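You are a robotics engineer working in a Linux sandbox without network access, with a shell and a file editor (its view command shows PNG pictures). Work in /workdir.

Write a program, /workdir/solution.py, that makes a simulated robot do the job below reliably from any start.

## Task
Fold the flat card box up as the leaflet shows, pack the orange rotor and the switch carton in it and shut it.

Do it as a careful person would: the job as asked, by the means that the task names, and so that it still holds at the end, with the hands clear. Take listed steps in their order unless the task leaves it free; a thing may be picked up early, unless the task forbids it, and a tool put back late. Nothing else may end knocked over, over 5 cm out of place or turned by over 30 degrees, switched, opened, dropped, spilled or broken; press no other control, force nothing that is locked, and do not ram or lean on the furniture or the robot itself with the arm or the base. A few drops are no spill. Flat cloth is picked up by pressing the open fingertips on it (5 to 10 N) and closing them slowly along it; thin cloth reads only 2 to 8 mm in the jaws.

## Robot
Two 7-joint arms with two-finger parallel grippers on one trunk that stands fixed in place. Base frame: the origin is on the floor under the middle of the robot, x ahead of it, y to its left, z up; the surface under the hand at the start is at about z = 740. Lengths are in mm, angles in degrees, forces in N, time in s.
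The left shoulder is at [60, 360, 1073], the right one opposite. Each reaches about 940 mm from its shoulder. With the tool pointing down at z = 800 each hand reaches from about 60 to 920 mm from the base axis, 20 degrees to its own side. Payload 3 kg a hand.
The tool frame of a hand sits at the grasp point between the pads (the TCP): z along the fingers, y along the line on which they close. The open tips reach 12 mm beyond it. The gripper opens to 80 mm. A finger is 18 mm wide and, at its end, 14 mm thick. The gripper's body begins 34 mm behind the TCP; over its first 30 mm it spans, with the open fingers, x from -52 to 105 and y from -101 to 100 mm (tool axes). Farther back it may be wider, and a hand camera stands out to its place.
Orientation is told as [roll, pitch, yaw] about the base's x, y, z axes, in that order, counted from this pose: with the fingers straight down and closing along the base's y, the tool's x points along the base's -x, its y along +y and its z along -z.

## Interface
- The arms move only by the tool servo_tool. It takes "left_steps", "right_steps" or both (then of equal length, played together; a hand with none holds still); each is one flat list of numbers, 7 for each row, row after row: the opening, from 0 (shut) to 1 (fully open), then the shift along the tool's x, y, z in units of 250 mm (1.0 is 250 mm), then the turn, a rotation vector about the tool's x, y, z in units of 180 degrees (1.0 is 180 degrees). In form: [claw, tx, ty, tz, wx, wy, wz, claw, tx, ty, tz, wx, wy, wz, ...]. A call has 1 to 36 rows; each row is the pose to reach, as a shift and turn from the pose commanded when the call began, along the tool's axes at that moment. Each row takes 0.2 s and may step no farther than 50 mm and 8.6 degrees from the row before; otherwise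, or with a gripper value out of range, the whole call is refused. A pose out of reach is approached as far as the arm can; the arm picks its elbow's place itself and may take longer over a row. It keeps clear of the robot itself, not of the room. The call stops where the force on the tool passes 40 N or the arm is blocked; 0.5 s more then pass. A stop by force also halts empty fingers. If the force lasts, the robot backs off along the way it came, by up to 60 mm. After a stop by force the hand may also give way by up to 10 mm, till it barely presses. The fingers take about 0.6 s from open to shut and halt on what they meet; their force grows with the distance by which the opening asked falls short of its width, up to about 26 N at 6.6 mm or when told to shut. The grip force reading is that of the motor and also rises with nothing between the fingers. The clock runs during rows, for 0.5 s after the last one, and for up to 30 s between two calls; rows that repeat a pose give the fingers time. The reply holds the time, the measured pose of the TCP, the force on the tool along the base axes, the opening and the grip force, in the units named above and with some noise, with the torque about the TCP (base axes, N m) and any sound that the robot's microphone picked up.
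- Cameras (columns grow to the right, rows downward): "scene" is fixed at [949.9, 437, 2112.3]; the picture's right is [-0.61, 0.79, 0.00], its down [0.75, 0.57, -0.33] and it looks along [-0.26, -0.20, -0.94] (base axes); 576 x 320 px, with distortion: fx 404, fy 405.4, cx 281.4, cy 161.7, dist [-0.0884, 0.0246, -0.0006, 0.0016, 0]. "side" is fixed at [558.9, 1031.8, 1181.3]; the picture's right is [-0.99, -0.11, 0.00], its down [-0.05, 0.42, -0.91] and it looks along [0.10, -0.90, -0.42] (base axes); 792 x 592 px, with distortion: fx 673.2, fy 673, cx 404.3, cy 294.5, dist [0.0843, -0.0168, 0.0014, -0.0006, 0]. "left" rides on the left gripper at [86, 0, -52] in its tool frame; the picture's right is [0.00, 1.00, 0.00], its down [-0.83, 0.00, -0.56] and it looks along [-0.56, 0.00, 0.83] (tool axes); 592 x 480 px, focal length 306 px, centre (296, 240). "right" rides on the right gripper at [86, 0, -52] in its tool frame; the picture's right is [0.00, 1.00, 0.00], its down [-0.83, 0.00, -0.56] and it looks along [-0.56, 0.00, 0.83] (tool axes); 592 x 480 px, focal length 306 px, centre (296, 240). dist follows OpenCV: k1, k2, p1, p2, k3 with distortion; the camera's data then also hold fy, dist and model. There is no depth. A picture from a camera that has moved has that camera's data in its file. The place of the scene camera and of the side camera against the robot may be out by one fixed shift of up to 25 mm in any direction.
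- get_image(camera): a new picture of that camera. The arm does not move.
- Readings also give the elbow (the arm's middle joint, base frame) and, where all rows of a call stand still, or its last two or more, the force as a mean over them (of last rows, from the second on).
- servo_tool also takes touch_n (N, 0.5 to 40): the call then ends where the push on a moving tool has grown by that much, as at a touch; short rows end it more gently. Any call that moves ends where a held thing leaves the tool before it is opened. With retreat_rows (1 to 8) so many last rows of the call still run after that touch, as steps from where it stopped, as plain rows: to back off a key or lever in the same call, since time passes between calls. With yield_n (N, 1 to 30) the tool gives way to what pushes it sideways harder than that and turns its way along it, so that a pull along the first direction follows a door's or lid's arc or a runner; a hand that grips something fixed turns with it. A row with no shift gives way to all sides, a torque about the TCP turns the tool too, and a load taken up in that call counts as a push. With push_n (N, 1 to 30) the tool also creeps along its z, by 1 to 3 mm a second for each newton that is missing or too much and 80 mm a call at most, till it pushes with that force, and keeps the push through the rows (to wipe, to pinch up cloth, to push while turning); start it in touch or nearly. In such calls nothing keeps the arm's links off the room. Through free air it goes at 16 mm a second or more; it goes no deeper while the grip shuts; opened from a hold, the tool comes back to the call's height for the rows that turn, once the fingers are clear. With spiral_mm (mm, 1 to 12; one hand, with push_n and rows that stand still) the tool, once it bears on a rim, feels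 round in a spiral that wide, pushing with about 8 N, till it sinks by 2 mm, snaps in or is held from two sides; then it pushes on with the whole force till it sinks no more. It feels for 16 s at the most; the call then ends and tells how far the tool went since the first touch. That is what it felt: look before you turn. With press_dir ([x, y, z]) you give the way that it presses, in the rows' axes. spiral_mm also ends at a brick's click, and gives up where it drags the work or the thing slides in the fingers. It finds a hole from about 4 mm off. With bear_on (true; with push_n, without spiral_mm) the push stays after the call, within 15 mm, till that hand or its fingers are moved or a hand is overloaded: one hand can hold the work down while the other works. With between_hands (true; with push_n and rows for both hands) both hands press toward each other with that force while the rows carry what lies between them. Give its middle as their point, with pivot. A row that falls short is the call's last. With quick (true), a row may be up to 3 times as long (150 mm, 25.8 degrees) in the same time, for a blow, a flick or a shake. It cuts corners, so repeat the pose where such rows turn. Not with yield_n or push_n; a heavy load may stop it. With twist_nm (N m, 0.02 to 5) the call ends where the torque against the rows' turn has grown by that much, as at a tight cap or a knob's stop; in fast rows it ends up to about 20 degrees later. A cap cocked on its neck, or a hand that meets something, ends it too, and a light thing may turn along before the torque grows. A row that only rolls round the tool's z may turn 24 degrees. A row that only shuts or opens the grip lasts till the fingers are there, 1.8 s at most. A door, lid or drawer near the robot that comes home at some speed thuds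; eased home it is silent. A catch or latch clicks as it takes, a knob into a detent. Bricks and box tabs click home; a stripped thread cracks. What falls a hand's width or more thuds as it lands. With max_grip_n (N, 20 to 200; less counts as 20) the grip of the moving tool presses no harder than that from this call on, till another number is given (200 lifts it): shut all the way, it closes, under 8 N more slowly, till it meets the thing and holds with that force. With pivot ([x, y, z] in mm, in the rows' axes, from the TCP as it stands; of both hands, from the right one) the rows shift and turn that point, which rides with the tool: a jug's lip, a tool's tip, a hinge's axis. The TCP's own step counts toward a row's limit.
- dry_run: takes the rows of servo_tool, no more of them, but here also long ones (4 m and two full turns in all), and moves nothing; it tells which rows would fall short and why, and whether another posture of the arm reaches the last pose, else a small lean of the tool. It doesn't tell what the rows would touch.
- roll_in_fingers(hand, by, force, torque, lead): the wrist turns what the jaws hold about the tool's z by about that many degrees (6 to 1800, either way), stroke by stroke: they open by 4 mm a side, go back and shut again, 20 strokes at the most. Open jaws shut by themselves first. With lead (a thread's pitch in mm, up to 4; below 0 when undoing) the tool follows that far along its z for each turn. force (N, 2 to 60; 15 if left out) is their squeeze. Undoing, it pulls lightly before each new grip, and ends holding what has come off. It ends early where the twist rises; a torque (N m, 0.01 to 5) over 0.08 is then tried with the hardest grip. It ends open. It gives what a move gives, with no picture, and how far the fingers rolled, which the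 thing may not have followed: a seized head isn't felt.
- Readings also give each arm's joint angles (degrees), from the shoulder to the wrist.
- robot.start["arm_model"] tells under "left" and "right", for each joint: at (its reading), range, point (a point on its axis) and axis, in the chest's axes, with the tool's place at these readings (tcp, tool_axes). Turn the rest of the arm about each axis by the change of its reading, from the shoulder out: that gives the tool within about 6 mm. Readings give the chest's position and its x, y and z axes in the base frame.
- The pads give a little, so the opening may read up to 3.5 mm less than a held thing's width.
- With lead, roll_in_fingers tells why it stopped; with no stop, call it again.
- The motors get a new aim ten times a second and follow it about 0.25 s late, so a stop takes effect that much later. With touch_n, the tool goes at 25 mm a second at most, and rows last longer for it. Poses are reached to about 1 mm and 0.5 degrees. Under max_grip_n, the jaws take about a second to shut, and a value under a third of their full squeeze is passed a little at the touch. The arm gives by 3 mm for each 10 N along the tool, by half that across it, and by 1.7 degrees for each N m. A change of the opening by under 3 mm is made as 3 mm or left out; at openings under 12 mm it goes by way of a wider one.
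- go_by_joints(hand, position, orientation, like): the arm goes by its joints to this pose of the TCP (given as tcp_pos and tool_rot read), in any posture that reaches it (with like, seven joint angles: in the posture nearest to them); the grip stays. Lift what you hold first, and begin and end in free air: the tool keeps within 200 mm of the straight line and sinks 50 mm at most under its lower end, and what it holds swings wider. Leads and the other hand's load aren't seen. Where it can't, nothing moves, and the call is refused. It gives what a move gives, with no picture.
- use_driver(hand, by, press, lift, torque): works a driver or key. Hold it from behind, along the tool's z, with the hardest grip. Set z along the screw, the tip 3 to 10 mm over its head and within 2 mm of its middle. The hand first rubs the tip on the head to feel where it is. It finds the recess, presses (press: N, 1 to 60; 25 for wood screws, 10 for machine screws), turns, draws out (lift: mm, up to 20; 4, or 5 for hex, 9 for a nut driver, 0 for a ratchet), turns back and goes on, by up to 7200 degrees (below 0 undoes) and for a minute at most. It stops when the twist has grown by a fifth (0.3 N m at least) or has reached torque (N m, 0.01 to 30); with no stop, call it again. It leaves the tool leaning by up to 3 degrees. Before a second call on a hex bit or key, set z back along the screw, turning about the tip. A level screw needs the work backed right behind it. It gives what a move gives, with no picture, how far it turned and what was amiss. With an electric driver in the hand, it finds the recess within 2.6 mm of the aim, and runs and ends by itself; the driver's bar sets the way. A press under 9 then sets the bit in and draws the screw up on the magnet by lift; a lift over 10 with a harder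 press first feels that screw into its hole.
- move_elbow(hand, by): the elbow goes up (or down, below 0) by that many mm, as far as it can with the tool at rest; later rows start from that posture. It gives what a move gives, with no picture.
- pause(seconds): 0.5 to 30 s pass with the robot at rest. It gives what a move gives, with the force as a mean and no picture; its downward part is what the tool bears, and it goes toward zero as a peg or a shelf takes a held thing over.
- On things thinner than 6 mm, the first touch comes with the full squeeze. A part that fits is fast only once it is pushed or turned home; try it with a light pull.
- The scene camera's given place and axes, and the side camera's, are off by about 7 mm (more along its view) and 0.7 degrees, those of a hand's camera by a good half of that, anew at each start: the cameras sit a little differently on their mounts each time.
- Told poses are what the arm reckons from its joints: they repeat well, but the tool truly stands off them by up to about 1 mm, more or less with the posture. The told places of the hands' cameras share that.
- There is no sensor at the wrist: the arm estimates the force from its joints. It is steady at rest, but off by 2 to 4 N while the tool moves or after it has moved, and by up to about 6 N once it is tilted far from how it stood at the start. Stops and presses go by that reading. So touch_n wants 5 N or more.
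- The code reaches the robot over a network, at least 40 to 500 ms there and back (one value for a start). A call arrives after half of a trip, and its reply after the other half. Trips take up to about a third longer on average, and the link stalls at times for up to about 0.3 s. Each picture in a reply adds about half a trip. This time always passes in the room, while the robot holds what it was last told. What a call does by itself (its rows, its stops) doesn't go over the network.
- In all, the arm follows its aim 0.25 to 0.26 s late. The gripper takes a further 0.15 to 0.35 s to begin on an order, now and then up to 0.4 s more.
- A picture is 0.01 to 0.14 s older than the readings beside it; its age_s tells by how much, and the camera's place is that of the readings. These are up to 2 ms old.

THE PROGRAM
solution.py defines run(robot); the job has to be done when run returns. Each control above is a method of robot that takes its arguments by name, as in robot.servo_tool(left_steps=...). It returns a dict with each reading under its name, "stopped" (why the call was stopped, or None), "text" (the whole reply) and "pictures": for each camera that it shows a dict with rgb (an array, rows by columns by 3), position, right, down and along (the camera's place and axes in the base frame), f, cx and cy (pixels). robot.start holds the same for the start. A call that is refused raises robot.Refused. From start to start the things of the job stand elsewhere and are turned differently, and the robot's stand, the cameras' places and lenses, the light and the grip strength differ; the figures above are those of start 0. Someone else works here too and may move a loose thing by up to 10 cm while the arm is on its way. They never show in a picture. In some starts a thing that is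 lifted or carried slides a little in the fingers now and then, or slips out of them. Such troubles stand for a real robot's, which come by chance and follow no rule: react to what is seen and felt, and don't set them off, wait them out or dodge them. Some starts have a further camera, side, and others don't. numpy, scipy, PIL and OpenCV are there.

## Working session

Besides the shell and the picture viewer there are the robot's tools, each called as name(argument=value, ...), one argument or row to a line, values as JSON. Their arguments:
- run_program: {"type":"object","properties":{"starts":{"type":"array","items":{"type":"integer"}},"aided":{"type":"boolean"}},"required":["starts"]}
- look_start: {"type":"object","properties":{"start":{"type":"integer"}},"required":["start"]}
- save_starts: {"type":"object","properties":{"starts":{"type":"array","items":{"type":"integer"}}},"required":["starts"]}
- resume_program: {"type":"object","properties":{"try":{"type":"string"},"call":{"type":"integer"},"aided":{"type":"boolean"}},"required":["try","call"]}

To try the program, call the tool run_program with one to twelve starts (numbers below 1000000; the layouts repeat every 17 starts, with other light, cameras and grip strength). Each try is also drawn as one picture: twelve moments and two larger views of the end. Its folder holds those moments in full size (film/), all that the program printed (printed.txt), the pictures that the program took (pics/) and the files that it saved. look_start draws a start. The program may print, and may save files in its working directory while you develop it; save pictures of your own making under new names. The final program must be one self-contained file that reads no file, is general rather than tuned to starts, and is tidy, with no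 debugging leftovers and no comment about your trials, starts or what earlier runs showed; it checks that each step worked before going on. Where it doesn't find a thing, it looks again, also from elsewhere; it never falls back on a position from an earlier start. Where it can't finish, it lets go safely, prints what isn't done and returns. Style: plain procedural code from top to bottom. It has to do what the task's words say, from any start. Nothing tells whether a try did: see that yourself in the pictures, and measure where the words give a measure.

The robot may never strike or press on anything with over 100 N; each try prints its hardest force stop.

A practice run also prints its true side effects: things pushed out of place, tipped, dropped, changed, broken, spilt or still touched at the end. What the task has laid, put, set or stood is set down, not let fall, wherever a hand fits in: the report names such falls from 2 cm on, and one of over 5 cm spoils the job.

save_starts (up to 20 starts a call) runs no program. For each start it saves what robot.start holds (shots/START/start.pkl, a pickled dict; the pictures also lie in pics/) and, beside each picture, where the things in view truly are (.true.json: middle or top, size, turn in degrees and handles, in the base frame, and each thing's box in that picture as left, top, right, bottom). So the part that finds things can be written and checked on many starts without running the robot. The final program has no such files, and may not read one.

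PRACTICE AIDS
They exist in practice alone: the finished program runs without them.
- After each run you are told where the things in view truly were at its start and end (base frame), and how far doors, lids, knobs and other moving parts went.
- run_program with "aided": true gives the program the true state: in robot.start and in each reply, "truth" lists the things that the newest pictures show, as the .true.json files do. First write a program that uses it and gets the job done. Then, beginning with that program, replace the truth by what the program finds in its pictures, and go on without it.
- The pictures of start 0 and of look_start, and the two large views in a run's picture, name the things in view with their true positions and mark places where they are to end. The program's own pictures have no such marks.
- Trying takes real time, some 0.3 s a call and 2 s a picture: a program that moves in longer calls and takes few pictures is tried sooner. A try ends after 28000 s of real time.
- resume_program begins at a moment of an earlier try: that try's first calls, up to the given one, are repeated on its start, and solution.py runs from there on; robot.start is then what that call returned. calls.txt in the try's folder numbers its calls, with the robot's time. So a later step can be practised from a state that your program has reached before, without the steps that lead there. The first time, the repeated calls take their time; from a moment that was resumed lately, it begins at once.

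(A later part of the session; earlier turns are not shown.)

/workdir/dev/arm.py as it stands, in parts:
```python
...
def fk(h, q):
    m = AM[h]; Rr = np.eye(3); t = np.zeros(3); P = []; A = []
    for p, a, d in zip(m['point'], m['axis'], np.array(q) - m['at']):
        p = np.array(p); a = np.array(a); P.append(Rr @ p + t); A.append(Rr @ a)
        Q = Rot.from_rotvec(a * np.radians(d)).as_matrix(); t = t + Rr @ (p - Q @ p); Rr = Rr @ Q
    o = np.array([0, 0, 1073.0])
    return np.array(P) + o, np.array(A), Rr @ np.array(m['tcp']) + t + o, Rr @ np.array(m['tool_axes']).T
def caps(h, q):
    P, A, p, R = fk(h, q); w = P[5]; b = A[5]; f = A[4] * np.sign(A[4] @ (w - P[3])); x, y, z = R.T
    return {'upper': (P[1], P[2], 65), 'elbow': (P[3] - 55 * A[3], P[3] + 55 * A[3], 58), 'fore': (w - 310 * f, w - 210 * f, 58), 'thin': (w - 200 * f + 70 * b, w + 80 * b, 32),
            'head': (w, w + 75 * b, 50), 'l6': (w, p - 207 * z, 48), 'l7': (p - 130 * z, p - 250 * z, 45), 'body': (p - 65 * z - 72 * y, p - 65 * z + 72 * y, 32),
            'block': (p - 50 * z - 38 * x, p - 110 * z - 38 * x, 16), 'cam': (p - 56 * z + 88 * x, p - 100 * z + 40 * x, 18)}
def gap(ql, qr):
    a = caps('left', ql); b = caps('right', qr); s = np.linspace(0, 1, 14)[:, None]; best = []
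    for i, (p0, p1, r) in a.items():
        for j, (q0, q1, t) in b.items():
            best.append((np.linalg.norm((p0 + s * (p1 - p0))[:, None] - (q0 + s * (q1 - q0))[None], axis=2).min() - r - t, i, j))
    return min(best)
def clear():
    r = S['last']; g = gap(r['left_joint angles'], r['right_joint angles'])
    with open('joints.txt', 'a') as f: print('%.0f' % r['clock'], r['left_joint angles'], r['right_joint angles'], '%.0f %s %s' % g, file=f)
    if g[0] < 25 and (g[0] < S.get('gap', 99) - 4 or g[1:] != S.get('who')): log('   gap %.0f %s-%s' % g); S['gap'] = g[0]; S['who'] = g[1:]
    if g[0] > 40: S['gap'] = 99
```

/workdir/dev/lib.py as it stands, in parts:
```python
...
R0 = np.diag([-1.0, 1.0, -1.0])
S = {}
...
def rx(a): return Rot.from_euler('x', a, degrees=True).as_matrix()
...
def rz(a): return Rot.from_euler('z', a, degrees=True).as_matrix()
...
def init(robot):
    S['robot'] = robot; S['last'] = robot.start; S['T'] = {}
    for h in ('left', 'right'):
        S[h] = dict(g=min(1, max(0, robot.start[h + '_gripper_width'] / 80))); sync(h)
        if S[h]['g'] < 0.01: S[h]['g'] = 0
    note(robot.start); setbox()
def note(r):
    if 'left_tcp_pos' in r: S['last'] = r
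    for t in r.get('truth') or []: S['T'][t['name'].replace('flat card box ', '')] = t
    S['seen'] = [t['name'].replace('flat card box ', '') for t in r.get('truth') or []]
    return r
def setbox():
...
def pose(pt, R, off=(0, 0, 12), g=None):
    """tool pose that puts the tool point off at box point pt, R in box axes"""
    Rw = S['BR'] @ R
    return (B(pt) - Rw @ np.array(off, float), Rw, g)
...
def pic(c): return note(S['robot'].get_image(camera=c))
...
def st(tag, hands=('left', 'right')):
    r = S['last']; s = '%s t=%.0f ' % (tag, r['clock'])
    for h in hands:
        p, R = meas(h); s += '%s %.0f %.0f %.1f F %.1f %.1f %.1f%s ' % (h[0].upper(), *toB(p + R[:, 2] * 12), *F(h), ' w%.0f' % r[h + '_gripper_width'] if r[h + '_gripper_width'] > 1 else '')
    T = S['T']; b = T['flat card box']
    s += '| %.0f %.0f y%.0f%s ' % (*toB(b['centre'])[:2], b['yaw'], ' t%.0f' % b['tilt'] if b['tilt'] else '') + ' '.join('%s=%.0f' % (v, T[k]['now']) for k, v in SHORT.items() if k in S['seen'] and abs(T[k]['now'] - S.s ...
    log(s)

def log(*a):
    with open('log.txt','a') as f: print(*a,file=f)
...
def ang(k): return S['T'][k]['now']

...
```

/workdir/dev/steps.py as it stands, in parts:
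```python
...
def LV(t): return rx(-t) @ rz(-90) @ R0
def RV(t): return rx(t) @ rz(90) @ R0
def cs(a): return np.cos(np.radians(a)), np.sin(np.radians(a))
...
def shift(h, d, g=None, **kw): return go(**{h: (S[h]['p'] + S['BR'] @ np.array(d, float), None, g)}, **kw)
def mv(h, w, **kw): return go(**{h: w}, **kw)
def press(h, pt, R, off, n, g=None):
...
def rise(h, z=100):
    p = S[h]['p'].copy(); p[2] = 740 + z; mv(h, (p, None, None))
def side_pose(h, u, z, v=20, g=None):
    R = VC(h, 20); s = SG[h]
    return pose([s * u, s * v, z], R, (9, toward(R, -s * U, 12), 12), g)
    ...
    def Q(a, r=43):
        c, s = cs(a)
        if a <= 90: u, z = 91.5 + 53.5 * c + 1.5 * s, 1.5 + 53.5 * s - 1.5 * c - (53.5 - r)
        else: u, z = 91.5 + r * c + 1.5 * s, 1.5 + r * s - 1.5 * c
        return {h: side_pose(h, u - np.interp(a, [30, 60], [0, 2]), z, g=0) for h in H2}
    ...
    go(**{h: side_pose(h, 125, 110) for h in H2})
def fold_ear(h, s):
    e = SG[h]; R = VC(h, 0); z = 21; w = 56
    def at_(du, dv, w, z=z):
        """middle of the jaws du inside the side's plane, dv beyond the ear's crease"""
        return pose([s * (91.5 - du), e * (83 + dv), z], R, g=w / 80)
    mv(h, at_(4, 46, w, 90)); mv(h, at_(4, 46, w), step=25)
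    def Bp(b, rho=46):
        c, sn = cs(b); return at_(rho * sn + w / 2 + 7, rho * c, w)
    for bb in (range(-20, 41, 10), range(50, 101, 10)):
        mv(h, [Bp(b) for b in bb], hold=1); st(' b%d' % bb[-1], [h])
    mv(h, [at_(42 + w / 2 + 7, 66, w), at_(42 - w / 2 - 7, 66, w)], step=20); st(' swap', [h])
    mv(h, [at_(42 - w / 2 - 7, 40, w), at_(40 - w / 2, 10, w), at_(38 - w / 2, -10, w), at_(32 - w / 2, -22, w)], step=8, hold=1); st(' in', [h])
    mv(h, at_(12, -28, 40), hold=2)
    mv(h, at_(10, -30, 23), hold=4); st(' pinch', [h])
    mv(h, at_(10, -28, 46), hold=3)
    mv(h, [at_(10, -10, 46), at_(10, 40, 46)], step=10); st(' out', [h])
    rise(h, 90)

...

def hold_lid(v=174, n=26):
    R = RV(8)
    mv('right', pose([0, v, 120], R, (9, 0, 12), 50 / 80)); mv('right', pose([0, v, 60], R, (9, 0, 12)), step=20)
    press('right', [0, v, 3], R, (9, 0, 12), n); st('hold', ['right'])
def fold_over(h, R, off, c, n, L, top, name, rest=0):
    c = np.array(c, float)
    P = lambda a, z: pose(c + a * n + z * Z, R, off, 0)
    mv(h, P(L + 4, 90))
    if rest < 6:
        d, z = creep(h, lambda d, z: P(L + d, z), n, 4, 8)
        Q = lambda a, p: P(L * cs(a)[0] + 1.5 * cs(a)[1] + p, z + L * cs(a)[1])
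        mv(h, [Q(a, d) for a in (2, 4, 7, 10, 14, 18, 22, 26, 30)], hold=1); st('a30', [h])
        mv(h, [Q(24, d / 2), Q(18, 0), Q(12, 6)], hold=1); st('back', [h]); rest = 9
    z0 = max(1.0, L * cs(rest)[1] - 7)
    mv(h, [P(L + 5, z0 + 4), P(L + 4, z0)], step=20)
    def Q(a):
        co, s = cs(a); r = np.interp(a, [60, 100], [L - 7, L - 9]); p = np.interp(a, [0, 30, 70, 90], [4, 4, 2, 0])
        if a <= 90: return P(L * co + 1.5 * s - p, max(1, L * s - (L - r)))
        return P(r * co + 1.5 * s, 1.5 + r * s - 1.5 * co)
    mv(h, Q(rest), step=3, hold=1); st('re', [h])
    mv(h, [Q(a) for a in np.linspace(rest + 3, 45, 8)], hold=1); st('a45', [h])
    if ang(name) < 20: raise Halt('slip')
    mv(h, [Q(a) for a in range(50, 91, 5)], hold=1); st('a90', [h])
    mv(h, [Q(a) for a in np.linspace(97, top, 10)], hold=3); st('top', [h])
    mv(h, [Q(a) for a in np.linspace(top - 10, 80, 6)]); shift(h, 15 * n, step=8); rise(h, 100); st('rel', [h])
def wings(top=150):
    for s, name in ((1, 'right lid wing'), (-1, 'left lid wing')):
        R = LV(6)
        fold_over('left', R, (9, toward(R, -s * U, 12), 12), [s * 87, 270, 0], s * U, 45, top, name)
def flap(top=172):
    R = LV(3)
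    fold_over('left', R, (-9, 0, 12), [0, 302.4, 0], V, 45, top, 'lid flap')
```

View /workdir/dev/m.png

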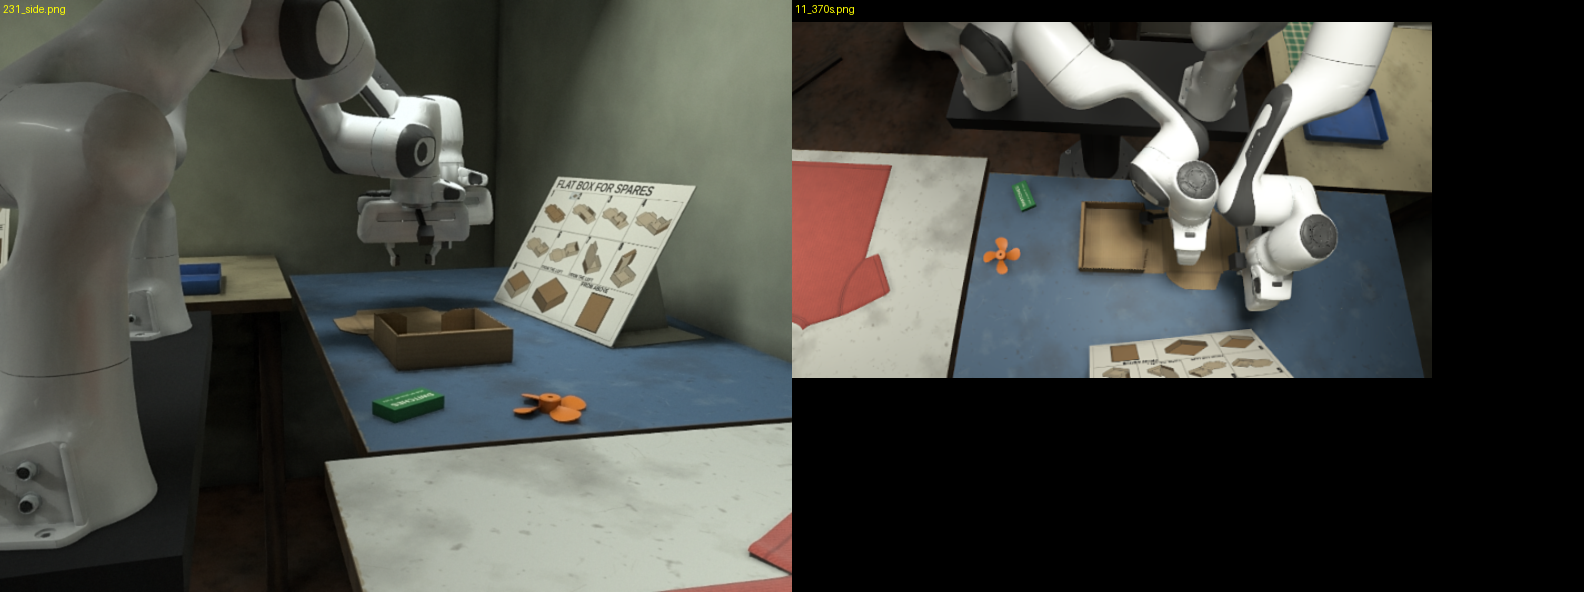

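```bash
cd /workdir; sed -i "s/w = P\[5\]; b = A\[5\];/w = P[5]; b = A[5] * (1 if h == 'right' else -1);/" dev/arm.py; cat > dev/kin.py <<'E'
exec(open('/workdir/dev/lib.py').read()); exec(open('/workdir/dev/arm.py').read()); exec(open('/workdir/dev/steps.py').read())
from scipy.optimize import least_squares
LIM={'left':[[-164,164],[-99,99],[-164,164],[6,174],[-164,164],[-33,179],[-209,119]]}
LIM['right']=LIM['left']
def swivel(h,q):
    P,A,p,R=fk(h,q); ax=P[5]-P[1]; ax/=np.linalg.norm(ax); e=P[3]-P[1]; e-=ax*(e@ax)
    up=np.array([0,0,1.])-ax*ax[2]; up/=np.linalg.norm(up); out=np.cross(up,ax)*(1 if h=='left' else -1)
    return np.degrees(np.arctan2(e@out,e@up))
def ik(h,w,sw=5):
    p,R,_=w
    def f(q):
        P,A,pp,RR=fk(h,q); return np.r_[pp-p,200*Rot.from_matrix(RR.T@R).as_rotvec(),(swivel(h,q)-sw)*.3]
    q0=[-10,25,20,110,0,45,-45] if h=='left' else [40,30,5,100,0,45,-45]
    r=least_squares(f,q0,bounds=np.array(LIM[h],float).T); return r.x,np.abs(r.fun[:6]).max()
def box(x,y,yaw=0): S['Bp']=np.array([x,y,740.]); S['BR']=rz(yaw)
def ev(l,r,sl=5,sr=5):
    ql,el=ik('left',l,sl); qr,er=ik('right',r,sr); g=gap(ql,qr)
    return '%4.0f %s-%s'%g+(' L!%.0f'%el if el>1 else '')+(' R!%.0f'%er if er>1 else '')
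E
python3 - <<'E'
exec(open('/workdir/dev/kin.py').read())
ql,qr=[-23.4, 20.1, 20.3, 124.0, -1.3, 37.0, -91.2],[46.5, 50.8, 7.2, 72.5, -0.9, 51.3, -38.3]
print(gap(ql,qr),swivel('left',ql),swivel('right',qr))
for y in (75,-25,-145):
  box(535,y)
  for sl,sr in ((10,5),(35,20),(55,40)):
    R=LV(6); H=pose([0,174,3],RV(8),(9,0,12))
    print(y,sl,sr,[ev(pose([u,270,z],R,(9,0,12)),H,sl,sr) for u,z in ((148,0),(70,20),(-70,20),(-148,0))])
box(535,75)
print('sides')
for sl,sr in ((10,5),(35,30),(55,50)):
  print(sl,[ev(side_pose('left',148,0),pose([-10,-45,3],RV(20),(9,0,12)),sl,sr),ev(pose([10,45,3],LV(20),(9,0,12)),side_pose('right',148,0),sl,sr),ev(side_pose('left',60,30),side_pose('right',60,30),sl,sr)])
E
```

```text
(np.float64(2.4046409567822025), 'head', 'l6') 6.851208607340925 5.566127696654536
75 10 5 [' -14 head-l6', ' -23 head-l6', '  10 block-body', '  33 body-body']
75 35 20 ['  14 head-l6', '  10 block-body', '  10 block-body', '  33 body-body']
75 55 40 ['  30 head-l6', '  10 block-body', '  10 block-body', '  33 body-body']
-25 10 5 ['  -7 head-l6', '  -3 head-l6', '  10 block-body', '  33 body-body']
-25 35 20 ['  30 head-l6', '  10 block-body', '  10 block-body', '  33 body-body']
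-25 55 40 ['  33 body-body', '  10 block-body', '  10 block-body', '  33 body-body']
-145 10 5 ['   6 head-l6', '  10 block-body', '  10 block-body', '  24 l6-head']
-145 35 20 ['  33 body-body', '  10 block-body', '  10 block-body', '  33 body-body']
-145 55 40 ['  33 body-body', '  10 block-body', '  10 block-body', '  33 body-body']
sides
10 ['  40 body-body', '  40 body-body', '  12 body-body']
35 ['  40 body-body', '  40 body-body', '  12 body-body']
55 ['  40 body-body', '  41 body-body R!1', '  12 body-body']
```

```bash
cd /workdir; python3 - <<'E'
exec(open('/workdir/dev/kin.py').read())
for x in (480,640):
 box(x,75)
 for sl,sr in ((10,5),(40,25)):
  for tl,tr in ((6,8),(12,12),(18,12),(22,15)):
    R=LV(tl); H=pose([0,178,3],RV(tr),(9,0,12))
    print(x,sl,sr,tl,tr,[ev(pose([u,270,z],R,(9,0,12)),H,sl,sr) for u,z in ((148,0),(70,20),(-70,20),(-148,0))])
q,e=ik('left',pose([148,270,0],LV(12)),10); print(fk('left',q)[0][3]); q,e=ik('left',pose([148,270,0],LV(12)),40); print(fk('left',q)[0][3])
E
```

```text
480 10 5 6 8 [' -16 head-l6', ' -23 head-l6', '   6 block-body', '  29 body-body']
480 10 5 12 12 ['  11 head-l6', ' -12 head-l6', ' -10 head-head', '  43 body-body']
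480 10 5 18 12 ['  34 head-l6', '   2 head-l7', '  16 head-head', '  17 head-head']
480 10 5 22 15 ['  60 body-body', '  30 head-l6', '  36 head-l6', '  38 head-head']
480 40 25 6 8 ['  25 head-l6', '   6 block-body', '   6 block-body', '  29 body-body']
480 40 25 12 12 ['  43 body-body', '  19 block-body', '  19 block-body', '  43 body-body']
480 40 25 18 12 ['  51 body-body', '  27 block-body', '  27 block-body', '  41 head-head']
480 40 25 22 15 ['  60 body-body', '  36 block-body', '  36 block-body', '  60 body-body']
640 10 5 6 8 ['  16 head-l6 R!13', ' -13 head-l6 R!13', '   4 head-head R!13', '  44 body-block R!13']
640 10 5 12 12 ['  34 head-l6 R!9', '   8 head-l6 R!9', '   8 head-head R!9', '  21 head-head R!9']
640 10 5 18 12 ['  54 head-l6 R!9', '  25 head-l6 R!9', '  20 head-head R!9', '  13 head-head R!9']
640 10 5 22 15 ['  69 body-body R!7', '  44 head-l6 R!7', '  38 head-head R!7', '  29 head-head R!7']
640 40 25 6 8 ['  29 head-l6 R!13', '  24 block-body R!13', '  22 block-body R!13', '  44 body-block R!13']
640 40 25 12 12 ['  48 head-l6 R!9', '  31 block-body R!9', '  30 block-body R!9', '  53 block-body R!9']
640 40 25 18 12 ['  63 head-l6 R!9', '  39 block-body R!9', '  38 block-body R!9', '  58 block-body R!9']
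640 40 25 22 15 ['  69 body-body R!7', '  45 block-body R!7', '  44 block-body R!7', '  65 block-body R!7']
[ 370.3  396.9 1168.1]
[ 359.4  478.  1128.9]
```

```bash
cd /workdir; sed -i 's/R = LV(6)$/R = LV(18)/; s/def hold_lid(v=174, n=26)/def hold_lid(v=178, n=26)/; s/R = RV(8)$/R = RV(12)/' dev/steps.py; cat >> dev/arm.py <<'E'
def swivel(h, q=None):
    if q is None: q = S['last'][h + '_joint angles']
    P, A, p, R = fk(h, q); ax = P[5] - P[1]; ax /= np.linalg.norm(ax); e = P[3] - P[1]; e -= ax * (e @ ax)
    up = np.array([0, 0, 1.]) - ax * ax[2]; up /= np.linalg.norm(up); out = np.cross(up, ax) * (1 if h == 'left' else -1)
    return np.degrees(np.arctan2(e @ out, e @ up))
def elbow(h, by):
    r = note(S['robot'].move_elbow(hand=h, by=by)); log('elbow', h, '%.0f' % swivel(h), r['text'][:80].split('\n')[0])
E
sed -i "s/'%.0f %s %s' % g, file=f)/'%.0f %s %s' % g, '%.0f %.0f' % (swivel('left'), swivel('right')), file=f)/" dev/arm.py
dev/mk <<'E'
def run(robot):
    init(robot); h='right'; R=[h]
    try:
        pic('scene'); setbox()
        mv('left', pose([100, 320, 130], LV(18), g=0)); elbow('left', -45); elbow('right', -30)
        hold_lid(); wings(); flap(); pic('side')
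    except Halt as e: log('halt', e); pic('side')
E
```

```text
(no output)
```

resume_program(
  try="036_start1",
  call=176,
  aided=true,
)

```text
start 1: the program ran to its end; ended at 477 s after 56 calls; force stops 0; side effects: spares lid is still touched; picture: runs/038_start1/film.png
truly, at the start (base frame, mm): flat card box middle [599.0, 76.0, 741.0], turned 0.0 degrees; orange rotor middle [602.0, -228.0, 749.0], turned -91.0 degrees; flat card box inside top [599.0, 77.0, 743.0], turned 0.0 degrees; switch carton middle [424.0, -190.0, 749.0], turned -151.0 degrees; flat card box left side middle [481.0, 76.0, 741.0], turned to 0.0 degrees (shut 90.0, open 0.0); flat card box inner wall middle [598.0, -97.0, 741.0], turned to -0.0 degrees (shut 90.0, open 0.0); flat card box left back ear middle [482.0, 189.0, 741.0], turned to 0.0 degrees (shut 90.0, open 0.0); flat card box back wall middle [600.0, 189.0, 741.0], turned to -0.0 degrees (shut 90.0, open 0.0); flat card box wall top middle [599.0, -68.0, 741.0], turned to -0.0 degrees (shut 90.0, open 0.0); flat card box left front ear middle [481.0, -36.0, 741.0], turned to -0.0 degrees (shut 90.0, open 0.0); flat card box front wall middle [599.0, -38.0, 741.0], turned to -0.0 degrees (shut 90.0, open 0.0); flat card box left lid wing middle [493.0, 301.0, 741.0], turned to 0.0 degrees (shut 90.0, open 0.0); flat card box right side middle [717.0, 75.0, 741.0], turned to 0.0 degrees (shut 90.0, open 0.0); flat card box lid middle [600.0, 297.0, 741.0], turned to 0.0 degrees (shut 90.0, open 0.0); flat card box right back ear middle [718.0, 188.0, 741.0], turned to 0.0 degrees (shut 90.0, open 0.0); flat card box right front ear middle [717.0, -38.0, 741.0], turned to -0.0 degrees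 (shut 90.0, open 0.0)
truly, at the end (base frame, mm): flat card box middle [539.0, 78.0, 742.0], turned 2.0 degrees; orange rotor middle [602.0, -228.0, 749.0], turned -91.0 degrees; flat card box inside top [539.0, 79.0, 743.0], turned 2.0 degrees; switch carton middle [424.0, -190.0, 749.0], turned -151.0 degrees; flat card box lid flap middle [527.0, 402.0, 742.0], turned to 1.2 degrees (shut 90.0, open 0.0); flat card box lid middle [531.0, 299.0, 741.0], turned to 0.0 degrees (shut 90.0, open 0.0); flat card box back wall middle [535.0, 191.0, 741.0], turned to -0.0 degrees (shut 90.0, open 0.0); flat card box right lid wing middle [622.0, 305.0, 762.0], turned to 77.6 degrees (shut 90.0, open 0.0); flat card box left lid wing middle [440.0, 299.0, 762.0], turned to 77.6 degrees (shut 90.0, open 0.0); flat card box right back ear middle [598.0, 168.0, 767.0], turned to 80.6 degrees (shut 90.0, open 0.0); flat card box left back ear middle [474.0, 163.0, 768.0], turned to 81.6 degrees (shut 90.0, open 0.0); flat card box right side middle [630.0, 81.0, 768.0], turned to 91.1 degrees (shut 90.0, open 0.0); flat card box left side middle [448.0, 74.0, 768.0], turned to 90.4 degrees (shut 90.0, open 0.0); flat card box inner wall middle [542.0, -2.0, 769.0], turned to 90.4 degrees (shut 90.0, open 0.0); flat card box wall top middle [542.0, -6.0, 795.0], turned to 88.9 degrees (shut 90.0, open 0.0); flat card box front wall middle [542.0, -9.0, 768.0], turned to 89.5 degrees (shut 90.0, open 0.0)
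truly, parts that move: flat card box left side turns from 90 (shut) to 0 (open) degrees: 0 at the start, 0 to 90.5 on the way, 90.4 at the end; flat card box inner wall turns from 90 (shut) to 0 (open) degrees: -0 at the start, -0 to 96.8 on the way, 90.4 at the end; flat card box left back ear turns from 90 (shut) to 0 (open) degrees: 0 at the start, 0 to 81.6 on the way, 81.6 at the end; flat card box back wall turns from 90 (shut) to 0 (open) degrees: -0 at the start, -0 to -0 on the way, -0 at the end; flat card box wall top turns from 90 (shut) to 0 (open) degrees: -0 at the start, -0 to 88.9 on the way, 88.9 at the end; flat card box left front ear turns from 90 (shut) to 0 (open) degrees: -0 at the start, -0 to 90 on the way, 89.6 at the end; flat card box front wall turns from 90 (shut) to 0 (open) degrees: -0 at the start, -0 to 90.5 on the way, 89.5 at the end; flat card box left lid wing turns from 90 (shut) to 0 (open) degrees: 0 at the start, 0 to 145.9 on the way, 77.6 at the end
```

```bash
cd /workdir; dev/L; awk 'NR%6==1{print $1,$(NF-4),$(NF-3),$(NF-2),$(NF-1),$NF}' $(ls -d runs/* | tail -1)/joints.txt | tr '\n' ';'
```

```text
/workdir/runs/038_start1
elbow left 32 clock: 367.3
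elbow right -26 clock: 369.2
hold t=384 R 1 187 4.7 F -4.1 -8.0 23.3 w50 | 1 0 y2 Ls=90 Rs=91 LB=82 RB=81 fw=90 wt=89 iw=90
eng d-5 z-0.2 t=396 L 143 265 4.5 F 12.8 5.6 0.2 R -0 189 4.7 F -4.4 -4.2 22.6 w50 | 2 2 y3 Rw=1
a30 t=399 L 136 265 26.1 F 10.1 7.2 0.3 | 2 2 y3 Rw=31
back t=402 L 149 261 12.7 F 0.1 1.2 -0.2 | 2 2 y3 Rw=12
re t=405 L 142 262 4.9 F 6.0 1.4 0.0 | 2 2 y3 Rw=13
a45 t=408 L 130 262 28.2 F 4.3 1.2 -1.7 | 2 2 y3 Rw=47
a90 t=411 L 101 262 40.4 F 2.7 2.7 1.5 | 2 2 y3 Rw=88
 gap 24 block-body
top t=414 L 69 261 25.8 F 1.8 1.3 4.3 | 2 2 y3 Rw=145
rel t=419 L 121 262 89.1 F 0.3 2.2 0.0 | 2 2 y3 Rw=78
eng d-5 z-0.2 t=431 L -143 263 3.7 F -11.0 6.4 2.9 R 2 189 4.7 F 0.9 -2.2 20.5 w50 | 3 2 y2 
a30 t=434 L -137 262 24.3 F -7.2 2.4 -0.7 | 3 2 y2 Lw=26
back t=436 L -149 262 12.5 F 0.2 2.1 -0.2 | 3 2 y2 Lw=9
re t=439 L -142 262 3.5 F -6.2 2.6 0.2 | 3 2 y2 
a45 t=442 L -131 262 26.8 F -5.0 4.7 -1.7 | 3 2 y2 Lw=43
a90 t=445 L -102 262 40.1 F -3.6 1.2 1.9 | 3 2 y2 Lw=86
top t=448 L -69 262 25.1 F -2.4 3.6 3.6 | 3 2 y2 Lw=146
rel t=453 L -122 262 88.6 F 0.5 2.1 0.6 | 3 2 y2 Lw=78
eng d-5 z0.0 t=465 L -0 358 1.0 F 0.0 14.9 0.9 R 3 189 4.6 F 2.1 -2.9 20.6 w50 | 3 2 y2 
a30 t=468 L -1 346 22.4 F 0 1.7 -1.0 | 3 2 y2 flap=1
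back t=470 L -1 362 9.2 F -1.1 1.7 1.4 | 3 2 y2 
re t=473 L -0 358 1.2 F 1.1 13.3 0.1 | 3 2 y2 
a45 t=476 L -1 341 24.6 F -0.1 2.9 -0.3 | 3 2 y2 
halt slip
365 279 head body 10 -6;382 115 body block 32 -16;393 48 head l6 36 -16;405 45 head l6 35 -16;419 56 body block 34 -16;431 50 body body 19 -16;445 37 block body 23 -16;458 80 block block 19 -16;470 81 head head 19 -16;
```

```bash
cd /workdir; grep -n " 45[0-9]\.[0-9] s" runs/038_start1/calls.txt | tr '\n' ';'; python3 - <<'E'
s=open('dev/steps.py').read()
s=s.replace("""    mv(h, [Q(a) for a in range(50, 91, 5)], hold=1); st('a90', [h])
    mv(h, [Q(a) for a in np.linspace(97, top, 10)], hold=3); st('top', [h])
    mv(h, [Q(a) for a in np.linspace(top - 10, 80, 6)]); shift(h, 15 * n, step=8); rise(h, 100); st('rel', [h])
""","""    mv(h, [Q(a) for a in range(50, min(top, 90) + 1, 5)], hold=1); st('a90', [h])
    if top > 90:
        mv(h, [Q(a) for a in np.linspace(97, top, 10)], hold=3); st('top', [h])
        mv(h, [Q(a) for a in np.linspace(top - 10, 80, 6)])
    shift(h, 30 * n, step=8); rise(h, 100); st('rel', [h])
""").replace("np.linspace(rest + 3, 45, 8)","np.linspace(rest + 3, 45, int((45 - rest) / 5) + 1)")
i=s.index('def flap(')
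s=s[:i]+'''def flap(top=182):
    mv('left', pose([0, 370, 100], LV(0))); 
    fold_over('left', R0, (0, -12, 12), [0, 302.4, 0], V, 45, 70, 'lid flap')
    mv('left', pose([0, 360, 100], LV(10))); 
    fold_over('left', LV(10), (-9, 0, 12), [0, 302.4, 0], V, 45, top, 'lid flap', rest=34)
def grip_front():
    h = 'right'; rise(h, 120)
    mv(h, pose([0, 0, 120], RV(0), g=.4)); mv(h, pose([0, -83, 100], R0)); mv(h, pose([0, -83, 25], R0), step=20)
    mv(h, pose([0, -83, 25], R0, g=0), hold=4); st('grip', [h])
def lidpt(bw, lid, s, out=1.5):
    return np.array([0, 86.5, 1.5]) + np.array([0, *(53 * np.array(cs(bw)) + s * np.array(cs(bw + lid)) + out * np.array(cs(bw + lid - 90)))])
def pinch_lift(f=98, top=40):
    h = 'left'
    def G(bw, fl, r, g): return pose(lidpt(bw, 0, 162.9, 0) + r * np.array([0, *cs(bw + fl)]), rx(bw + fl - 90) @ R0, (0, 0, 12), g)
    mv(h, G(0, f, 90, .4)); mv(h, G(0, f, 24, .4), step=15); mv(h, G(0, f, 24, 0), hold=4); st('pinch', [h])
    mv(h, [G(b, f - b / 5, 24, 0) for b in np.linspace(4, top, 10)], hold=1); st('lift', [h])
    mv(h, [G(b, f, 24, 0) for b in np.linspace(top - 5, 18, 4)], hold=1)
    mv(h, G(18, f, 24, .4), hold=3); mv(h, G(18, f, 80, .4), step=15); st('free', [h])
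'''
open('dev/steps.py','w').write(s)
E
dev/mk <<'E'
def run(robot):
    init(robot); h='right'; R=[h]
    try:
        S['right']['p'][2]-=6; pic('scene'); setbox(); shift('right',[0,0,0],hold=1)
        flap(); pic('scene'); st('f'); setbox(); grip_front(); pinch_lift(ang('lid flap')); pic('side')
    except Halt as e: log('halt', e); pic('side')
E
```

```text
218:218 450.5 s servo_tool;219:219 451.9 s servo_tool;220:220 453.3 s servo_tool;221:221 455.8 s servo_tool;222:222 458.2 s servo_tool;223:223 459.7 s servo_tool;
```

resume_program(
  try="038_start1",
  call=220,
  aided=true,
)

```text
start 1: the program ran to its end; ended at 539 s after 41 calls; force stops 0; side effects: spares front is still touched; spares inner is still touched; picture: runs/039_start1/film.png
truly, at the start (base frame, mm): flat card box middle [599.0, 76.0, 741.0], turned 0.0 degrees; orange rotor middle [602.0, -228.0, 749.0], turned -91.0 degrees; flat card box inside top [599.0, 77.0, 743.0], turned 0.0 degrees; switch carton middle [424.0, -190.0, 749.0], turned -151.0 degrees; flat card box left side middle [481.0, 76.0, 741.0], turned to 0.0 degrees (shut 90.0, open 0.0); flat card box inner wall middle [598.0, -97.0, 741.0], turned to -0.0 degrees (shut 90.0, open 0.0); flat card box left back ear middle [482.0, 189.0, 741.0], turned to 0.0 degrees (shut 90.0, open 0.0); flat card box back wall middle [600.0, 189.0, 741.0], turned to -0.0 degrees (shut 90.0, open 0.0); flat card box wall top middle [599.0, -68.0, 741.0], turned to -0.0 degrees (shut 90.0, open 0.0); flat card box left front ear middle [481.0, -36.0, 741.0], turned to -0.0 degrees (shut 90.0, open 0.0); flat card box front wall middle [599.0, -38.0, 741.0], turned to -0.0 degrees (shut 90.0, open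 0.0); flat card box left lid wing middle [493.0, 301.0, 741.0], turned to 0.0 degrees (shut 90.0, open 0.0); flat card box right side middle [717.0, 75.0, 741.0], turned to 0.0 degrees (shut 90.0, open 0.0); flat card box lid middle [600.0, 297.0, 741.0], turned to 0.0 degrees (shut 90.0, open 0.0); flat card box right back ear middle [718.0, 188.0, 741.0], turned to 0.0 degrees (shut 90.0, open 0.0); flat card box right front ear middle [717.0, -38.0, 741.0], turned to -0.0 degrees (shut 90.0, open 0.0)
truly, at the end (base frame, mm): flat card box middle [538.0, 77.0, 742.0], turned 2.0 degrees; orange rotor middle [602.0, -228.0, 749.0], turned -91.0 degrees; flat card box inside top [538.0, 78.0, 743.0], turned 2.0 degrees; switch carton middle [424.0, -190.0, 749.0], turned -151.0 degrees; flat card box inner wall middle [541.0, -3.0, 769.0], turned to 91.9 degrees (shut 90.0, open 0.0); flat card box front wall middle [541.0, -10.0, 768.0], turned to 89.6 degrees (shut 90.0, open 0.0); flat card box wall top middle [541.0, -7.0, 795.0], turned to 88.7 degrees (shut 90.0, open 0.0); flat card box left front ear middle [479.0, -9.0, 768.0], turned to 89.6 degrees (shut 90.0, open 0.0); flat card box right front ear middle [603.0, -4.0, 768.0], turned to 89.6 degrees (shut 90.0, open 0.0); flat card box left side middle [447.0, 74.0, 768.0], turned to 90.0 degrees (shut 90.0, open 0.0); flat card box lid flap middle [528.0, 376.0, 777.0], turned to 90.9 degrees (shut 90.0, open 0.0); flat card box right side middle [630.0, 80.0, 768.0], turned to 89.8 degrees (shut 90.0, open 0.0); flat card box lid middle [531.0, 298.0, 748.0], turned to 4.7 degrees (shut 90.0, open 0.0); flat card box right lid wing middle [622.0, 302.0, 769.0], turned to 77.6 degrees (shut 90.0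, open 0.0); flat card box left lid wing middle [439.0, 296.0, 769.0], turned to 77.6 degrees (shut 90.0, open 0.0); flat card box left back ear middle [473.0, 162.0, 768.0], turned to 82.0 degrees (shut 90.0, open 0.0)
truly, parts that move: flat card box left side turns from 90 (shut) to 0 (open) degrees: 0 at the start, 0 to 90.5 on the way, 90 at the end; flat card box inner wall turns from 90 (shut) to 0 (open) degrees: -0 at the start, -0 to 96.8 on the way, 91.9 at the end; flat card box left back ear turns from 90 (shut) to 0 (open) degrees: 0 at the start, 0 to 82 on the way, 82 at the end; flat card box back wall turns from 90 (shut) to 0 (open) degrees: -0 at the start, -0 to -0 on the way, -0 at the end; flat card box wall top turns from 90 (shut) to 0 (open) degrees: -0 at the start, -0 to 89 on the way, 88.7 at the end; flat card box left front ear turns from 90 (shut) to 0 (open) degrees: -0 at the start, -0 to 90 on the way, 89.6 at the end; flat card box front wall turns from 90 (shut) to 0 (open) degrees: -0 at the start, -0 to 90.5 on the way, 89.6 at the end; flat card box left lid wing turns from 90 (shut) to 0 (open) degrees: 0 at the start, 0 to 145.9 on the way, 77.6 at the end
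```

```bash
cd /workdir; dev/L
```

```text
/workdir/runs/039_start1
eng d-5 z-0.3 t=470 L -1 360 0.7 F -0.4 14.2 2.2 R -0 187 4.9 F 2.2 -2.5 20.5 w50 | -0 0 y2 Ls=90 Rs=91 LB=82 RB=81 fw=90 wt=89 iw=90 Lw=78 Rw=78
a30 t=473 L -1 353 23.3 F -1.1 12.5 2.0 | -0 0 y2 flap=31
back t=475 L -0 365 9.3 F 0.7 0.5 -0.5 | -0 0 y2 flap=12
re t=478 L -0 358 2.2 F -0.5 9.1 0.8 | -0 0 y2 
 gap 20 body-block
a45 t=481 L -0 346 25.2 F -2.8 7.0 1.5 | -0 0 y2 flap=48
 gap 6 body-block
a90 t=483 L -0 329 35.4 F 0.5 5.0 2.1 | -0 0 y2 flap=73
rel t=486 L -0 358 88.0 F -0.1 2.2 0.8 | -0 0 y2 flap=36
re t=495 L -1 346 17.4 F 0.1 3.1 0.7 | -0 0 y2 flap=38
a45 t=497 L 0 340 23.4 F 1.2 4.0 -0.6 | -0 0 y2 flap=48
a90 t=500 L -1 313 35.8 F 0.5 6.0 0.8 | -0 0 y2 flap=89
 gap 5 block-block
top t=504 L -0 275 7.0 F -5.6 4.0 19.3 | -0 0 y2 flap=172
rel t=509 L -0 349 88.1 F -0.8 1.9 0.3 | -0 0 y2 flap=94
f t=509 L -0 349 88.1 F -0.8 1.9 0.3 R -0 187 4.9 F 2.8 -2.7 19.9 w50 | -0 0 y2 
grip t=522 R -3 -84 17.6 F 0.2 -0.3 0.1 w9 | -1 -1 y2 LF=90 RF=90 iw=92
pinch t=529 L -0 301 25.7 F 0.6 0.9 1.5 w3 | -0 -1 y2 
lift t=533 L -0 238 160.2 F 0.7 1.6 0.3 w3 | -0 -1 y2 t2 Rs=90 fw=90 lid=26 flap=81
free t=538 L -0 262 142.4 F 0.4 1.3 0.9 w32 | -1 -1 y2 lid=5 flap=91
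```

```bash
cd /workdir; grep -n " 52[0-9]\.[0-9] s" runs/039_start1/calls.txt | tr '\n' ';'; cat >> dev/steps.py <<'E'
def K(p, lean, back=0): return pose(np.array(p) - back * np.array([0, cs(lean)[1], cs(lean)[0]]), LV(lean), (-9, 0, 12), 0)
def tray(t, z=25, g=0):
    o = np.array([0, -88, 0.0]); return pose(o + rx(t) @ (np.array([0, -83, z]) - o), rx(t) @ R0, g=g)
def raise_lid():
    h = 'left'; L = [h]
    mv(h, K([0, 335, 90], 35)); mv(h, K([0, 335, 30], 35), step=20)
    mv('right', [tray(t) for t in (3, 6, 9, 12, 14)], hold=1); st('tilt', ['right']); pic('side')
    mv(h, K(lidpt(10, 5, 163), 35, 18), step=10, hold=1); st('under', L)
    mv('right', [tray(t) for t in (12, 9, 6, 3, 0)], hold=1); pic('side'); st('flat')
    mv(h, [K(lidpt(b, .67 * b, 163), 40, 18) for b in (14, 18, 22, 26, 30)], hold=1); pic('side'); st('p1', L)
    for b, l, s, lean in ((45, 30, 140, 50), (60, 30, 110, 55), (75, 25, 70, 55), (90, 15, 35, 55)):
        mv(h, K(lidpt(b, l, s), lean), step=10, hold=1); pic('side'); st('p2 %d %d' % (b, l), L)
    mv(h, [K([0, 200, 80], 55), K([0, 320, 100], 45)], step=15); pic('side'); st('rest', L)
E
dev/mk <<'E'
def run(robot):
    init(robot); h='right'; R=[h]
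    try:
        S['right']['p'][2]-=0; pic('scene'); setbox(); mv('right', tray(0), step=3)
        raise_lid()
    except Halt as e: log('halt', e); pic('side')
E
```

```text
253:253 521.6 s servo_tool;254:254 525.0 s servo_tool;255:255 527.0 s servo_tool;256:256 529.4 s servo_tool;
```

resume_program(
  try="039_start1",
  call=253,
  aided=true,
)

```text
start 1: the program ran to its end; ended at 556 s after 21 calls; force stops 0; side effects: spares front is still touched; spares inner is still touched; picture: runs/040_start1/film.png
truly, at the start (base frame, mm): flat card box middle [599.0, 76.0, 741.0], turned 0.0 degrees; orange rotor middle [602.0, -228.0, 749.0], turned -91.0 degrees; flat card box inside top [599.0, 77.0, 743.0], turned 0.0 degrees; switch carton middle [424.0, -190.0, 749.0], turned -151.0 degrees; flat card box left side middle [481.0, 76.0, 741.0], turned to 0.0 degrees (shut 90.0, open 0.0); flat card box inner wall middle [598.0, -97.0, 741.0], turned to -0.0 degrees (shut 90.0, open 0.0); flat card box left back ear middle [482.0, 189.0, 741.0], turned to 0.0 degrees (shut 90.0, open 0.0); flat card box back wall middle [600.0, 189.0, 741.0], turned to -0.0 degrees (shut 90.0, open 0.0); flat card box wall top middle [599.0, -68.0, 741.0], turned to -0.0 degrees (shut 90.0, open 0.0); flat card box left front ear middle [481.0, -36.0, 741.0], turned to -0.0 degrees (shut 90.0, open 0.0); flat card box front wall middle [599.0, -38.0, 741.0], turned to -0.0 degrees (shut 90.0, open 0.0); flat card box left lid wing middle [493.0, 301.0, 741.0], turned to 0.0 degrees (shut 90.0, open 0.0); flat card box right side middle [717.0, 75.0, 741.0], turned to 0.0 degrees (shut 90.0, open 0.0); flat card box lid middle [600.0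, 297.0, 741.0], turned to 0.0 degrees (shut 90.0, open 0.0); flat card box right back ear middle [718.0, 188.0, 741.0], turned to 0.0 degrees (shut 90.0, open 0.0); flat card box right front ear middle [717.0, -38.0, 741.0], turned to -0.0 degrees (shut 90.0, open 0.0)
truly, at the end (base frame, mm): flat card box middle [540.0, 76.0, 747.0], turned 2.0 degrees; orange rotor middle [602.0, -228.0, 749.0], turned -91.0 degrees; flat card box inside top [540.0, 78.0, 749.0], turned 2.0 degrees; switch carton middle [424.0, -190.0, 749.0], turned -151.0 degrees; flat card box inner wall middle [543.0, -3.0, 776.0], turned to 93.2 degrees (shut 90.0, open 0.0); flat card box front wall middle [544.0, -10.0, 776.0], turned to 89.6 degrees (shut 90.0, open 0.0); flat card box wall top middle [543.0, -6.0, 802.0], turned to 87.3 degrees (shut 90.0, open 0.0); flat card box left side middle [449.0, 73.0, 773.0], turned to 90.2 degrees (shut 90.0, open 0.0); flat card box right side middle [632.0, 80.0, 774.0], turned to 90.0 degrees (shut 90.0, open 0.0); flat card box lid flap middle [532.0, 273.0, 899.0], turned to 94.3 degrees (shut 90.0, open 0.0); flat card box lid middle [533.0, 255.0, 819.0], turned to 59.9 degrees (shut 90.0, open 0.0); flat card box left back ear middle [475.0, 162.0, 772.0], turned to 81.9 degrees (shut 90.0, open 0.0); flat card box right back ear middle [599.0, 167.0, 772.0], turned to 81.3 degrees (shut 90.0, open 0.0); flat card box left lid wing middle [438.0, 236.0, 830.0], turned to 64.7 degrees (shut 90.0, open 0.0); flat card box right lid wing middle [630.0, 244.0, 831.0], turned to 64.2 degrees (shut 90.0, open 0.0); flat card box back wall middle [536.0, 189.0, 746.0], turned to 2.8 degrees (shut 90.0, open 0.0)
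truly, parts that move: flat card box left side turns from 90 (shut) to 0 (open) degrees: 0 at the start, 0 to 90.4 on the way, 90.2 at the end; flat card box inner wall turns from 90 (shut) to 0 (open) degrees: -0 at the start, -0 to 93.5 on the way, 93.2 at the end; flat card box left back ear turns from 90 (shut) to 0 (open) degrees: 0 at the start, 0 to 81.9 on the way, 81.9 at the end; flat card box back wall turns from 90 (shut) to 0 (open) degrees: -0 at the start, -2.2 to 15.6 on the way, 2.8 at the end; flat card box wall top turns from 90 (shut) to 0 (open) degrees: -0 at the start, -0 to 89.2 on the way, 87.3 at the end; flat card box left front ear turns from 90 (shut) to 0 (open) degrees: -0 at the start, -0 to -0 on the way, -0 at the end; flat card box front wall turns from 90 (shut) to 0 (open) degrees: -0 at the start, -0 to 90.4 on the way, 89.6 at the end; flat card box left lid wing turns from 90 (shut) to 0 (open) degrees: 0 at the start, 0 to 77.6 on the way, 64.7 at the end
```

```bash
cd /workdir; dev/L; d=$(ls -d runs/* | tail -1); python3 - $d <<'E'
import sys,glob
from PIL import Image
fs=sorted(glob.glob(sys.argv[1]+'/pics/*side.png'))[-8:]
m=Image.new('RGB',(4*330,2*300))
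for i,f in enumerate(fs): m.paste(Image.open(f).crop((250,100,580,400)),(i%4*330,i//4*300))
m.save('dev/m.png')
E
```

```text
/workdir/runs/040_start1
tilt t=530 R -0 -89 25.6 F 1.7 -0.5 -1.0 w9 | 1 -5 y2 t13 Ls=90 Rs=91 LB=82 RB=81 fw=90 wt=89 iw=92 bw=-2 flap=94 Lw=78 Rw=78
under t=532 L 1 294 32.4 F 0.3 4.3 -0.9 | 1 -5 y2 t13 flap=104
flat t=535 L 0 294 32.1 F -1.2 3.5 -1.7 R 0 -83 25.6 F 1.6 -1.5 -1.0 w9 | 3 -1 y2 bw=7 lid=7 flap=94
p1 t=538 L 0 234 132.5 F 1.2 5.1 -0.7 | 3 0 y2 t1 Rs=90 fw=90 bw=15 lid=35
p2 45 30 t=541 L 0 167 167.7 F 0.5 3.5 0.2 | 3 0 y2 t1 lid=65
p2 60 30 t=544 L 1 120 150.6 F -1.2 5.0 -0.7 | 3 -1 y2 lid=86
p2 75 25 t=547 L 1 95 115.3 F -1.4 3.1 -0.4 | 3 0 y2 fw=90 bw=11 lid=105 Lw=76 Rw=76
p2 90 15 t=550 L 1 85 82.7 F -0.2 5.9 3.0 | 3 -3 y2 t2 wt=87 iw=94 bw=3 lid=123 flap=109 Lw=65 Rw=64
rest t=555 L 0 326 94.3 F 0.8 2.9 -1.3 | 2 -1 y2 t1 lid=60 flap=94
```

View /workdir/dev/m.png

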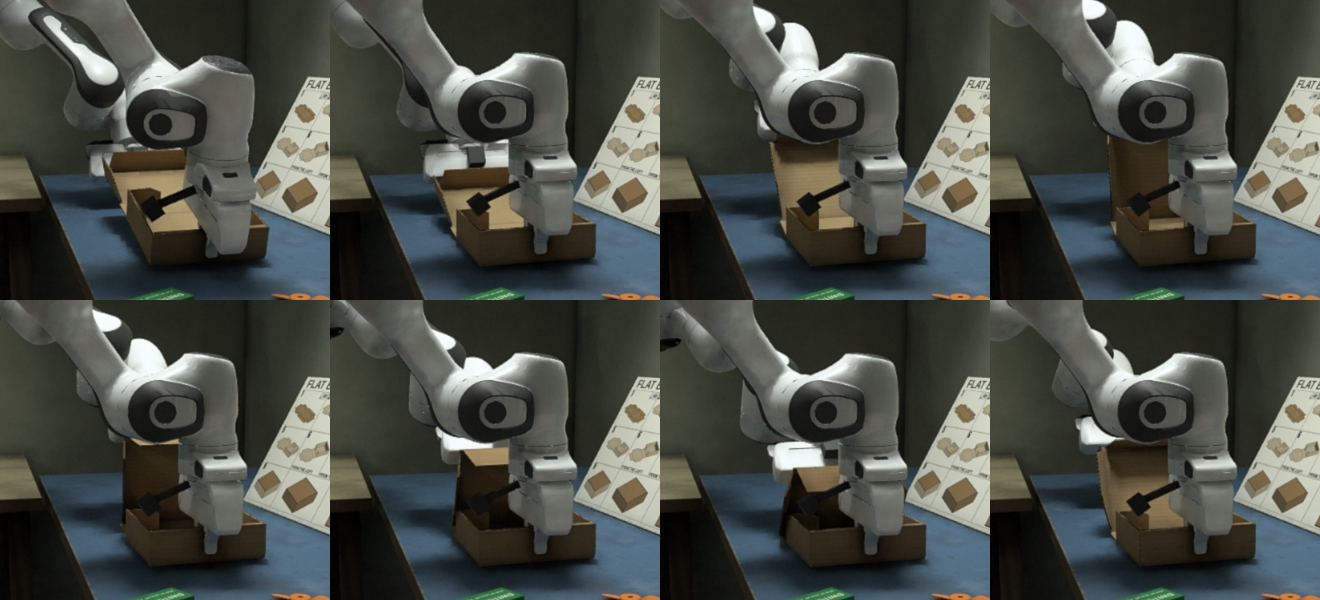

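```bash
cd /workdir; python3 - <<'E'
s=open('dev/steps.py').read()
s=s.replace("def fold_ear(h, s):","def fold_ear(h, s, again=False, wp=23):")
s=s.replace("""    mv(h, at_(4, 46, w, 90)); mv(h, at_(4, 46, w), step=25)
""","""    if again: mv(h, at_(42 - w / 2 - 7, 30, w, 90)); mv(h, at_(42 - w / 2 - 7, 30, w), step=25)
    else: mv(h, at_(4, 46, w, 90)); mv(h, at_(4, 46, w), step=25)
""")
s=s.replace("for bb in (range(-20, 41, 10), range(50, 101, 10)):","for bb in (range(-20, 41, 10), range(50, 101, 10)) * (not again):")
s=s.replace("    mv(h, [at_(42 + w / 2 + 7, 66, w)","    if not again: mv(h, [at_(42 + w / 2 + 7, 66, w)")
s=s.replace("[at_(42 - w / 2 - 7, 40, w), at_(40","[at_(42 - w / 2 - 7, 30, w), at_(40")
s=s.replace("    mv(h, at_(10, -30, 23), hold=4); st(' pinch', [h])","    mv(h, at_(wp / 2 - 1.5, -30, wp), hold=4); st(' pinch', [h])")
s=s.replace("mv(h, [at_(10, -10, 46), at_(10, 40, 46)], step=10)","mv(h, [at_(10, -10, 46), at_(10, 30, 46)], step=10)")
s+='''
def press_front(n=15):
    h = 'right'; R = RV(45); rise(h, 110)
    mv(h, pose([0, -100, 110], RV(0), g=0)); mv(h, pose([0, -84, 100], R, (9, 0, 12)))
    press(h, [0, -84, 56], R, (9, 0, 12), n); st('anchor', [h])
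'''
s=s.replace("""    mv(h, pose([0, 0, 120], RV(0), g=.4)); mv(h, pose([0, -83, 100], R0))""","""    mv(h, pose([0, -60, 120], RV(0), g=.4)); mv(h, pose([0, -83, 100], R0))""")
open('dev/steps.py','w').write(s)
E
dev/mk <<'E'
def run(robot):
    init(robot); h='right'; R=[h]
    try:
        pic('scene'); setbox(); mv('right', tray(0,g=.4), step=3, hold=3); press_front()
        mv('left', pose([0,200,110], LV(0), g=.7))
        fold_ear('left', 1, True, 11); fold_ear('left', -1, True, 11); mv('left', pose([0,250,110], LV(0), g=0))
        pic('scene'); setbox(); st('ears'); grip_front(); raise_lid()
    except Halt as e: log('halt', e); pic('side')
E
cat > dev/sides <<'E'
#!/bin/bash
cd /workdir; d=$(ls -d runs/* | tail -1); python3 - $d ${1:-8} <<'F'
import sys,glob
from PIL import Image
fs=sorted(glob.glob(sys.argv[1]+'/pics/*side.png'))[-int(sys.argv[2]):]
m=Image.new('RGB',(min(4,len(fs))*330,(len(fs)+3)//4*300))
for i,f in enumerate(fs): m.paste(Image.open(f).crop((250,100,580,400)),(i%4*330,i//4*300))
m.save('dev/m.png')
F
E
chmod +x dev/sides
```

```text
(no output)
```

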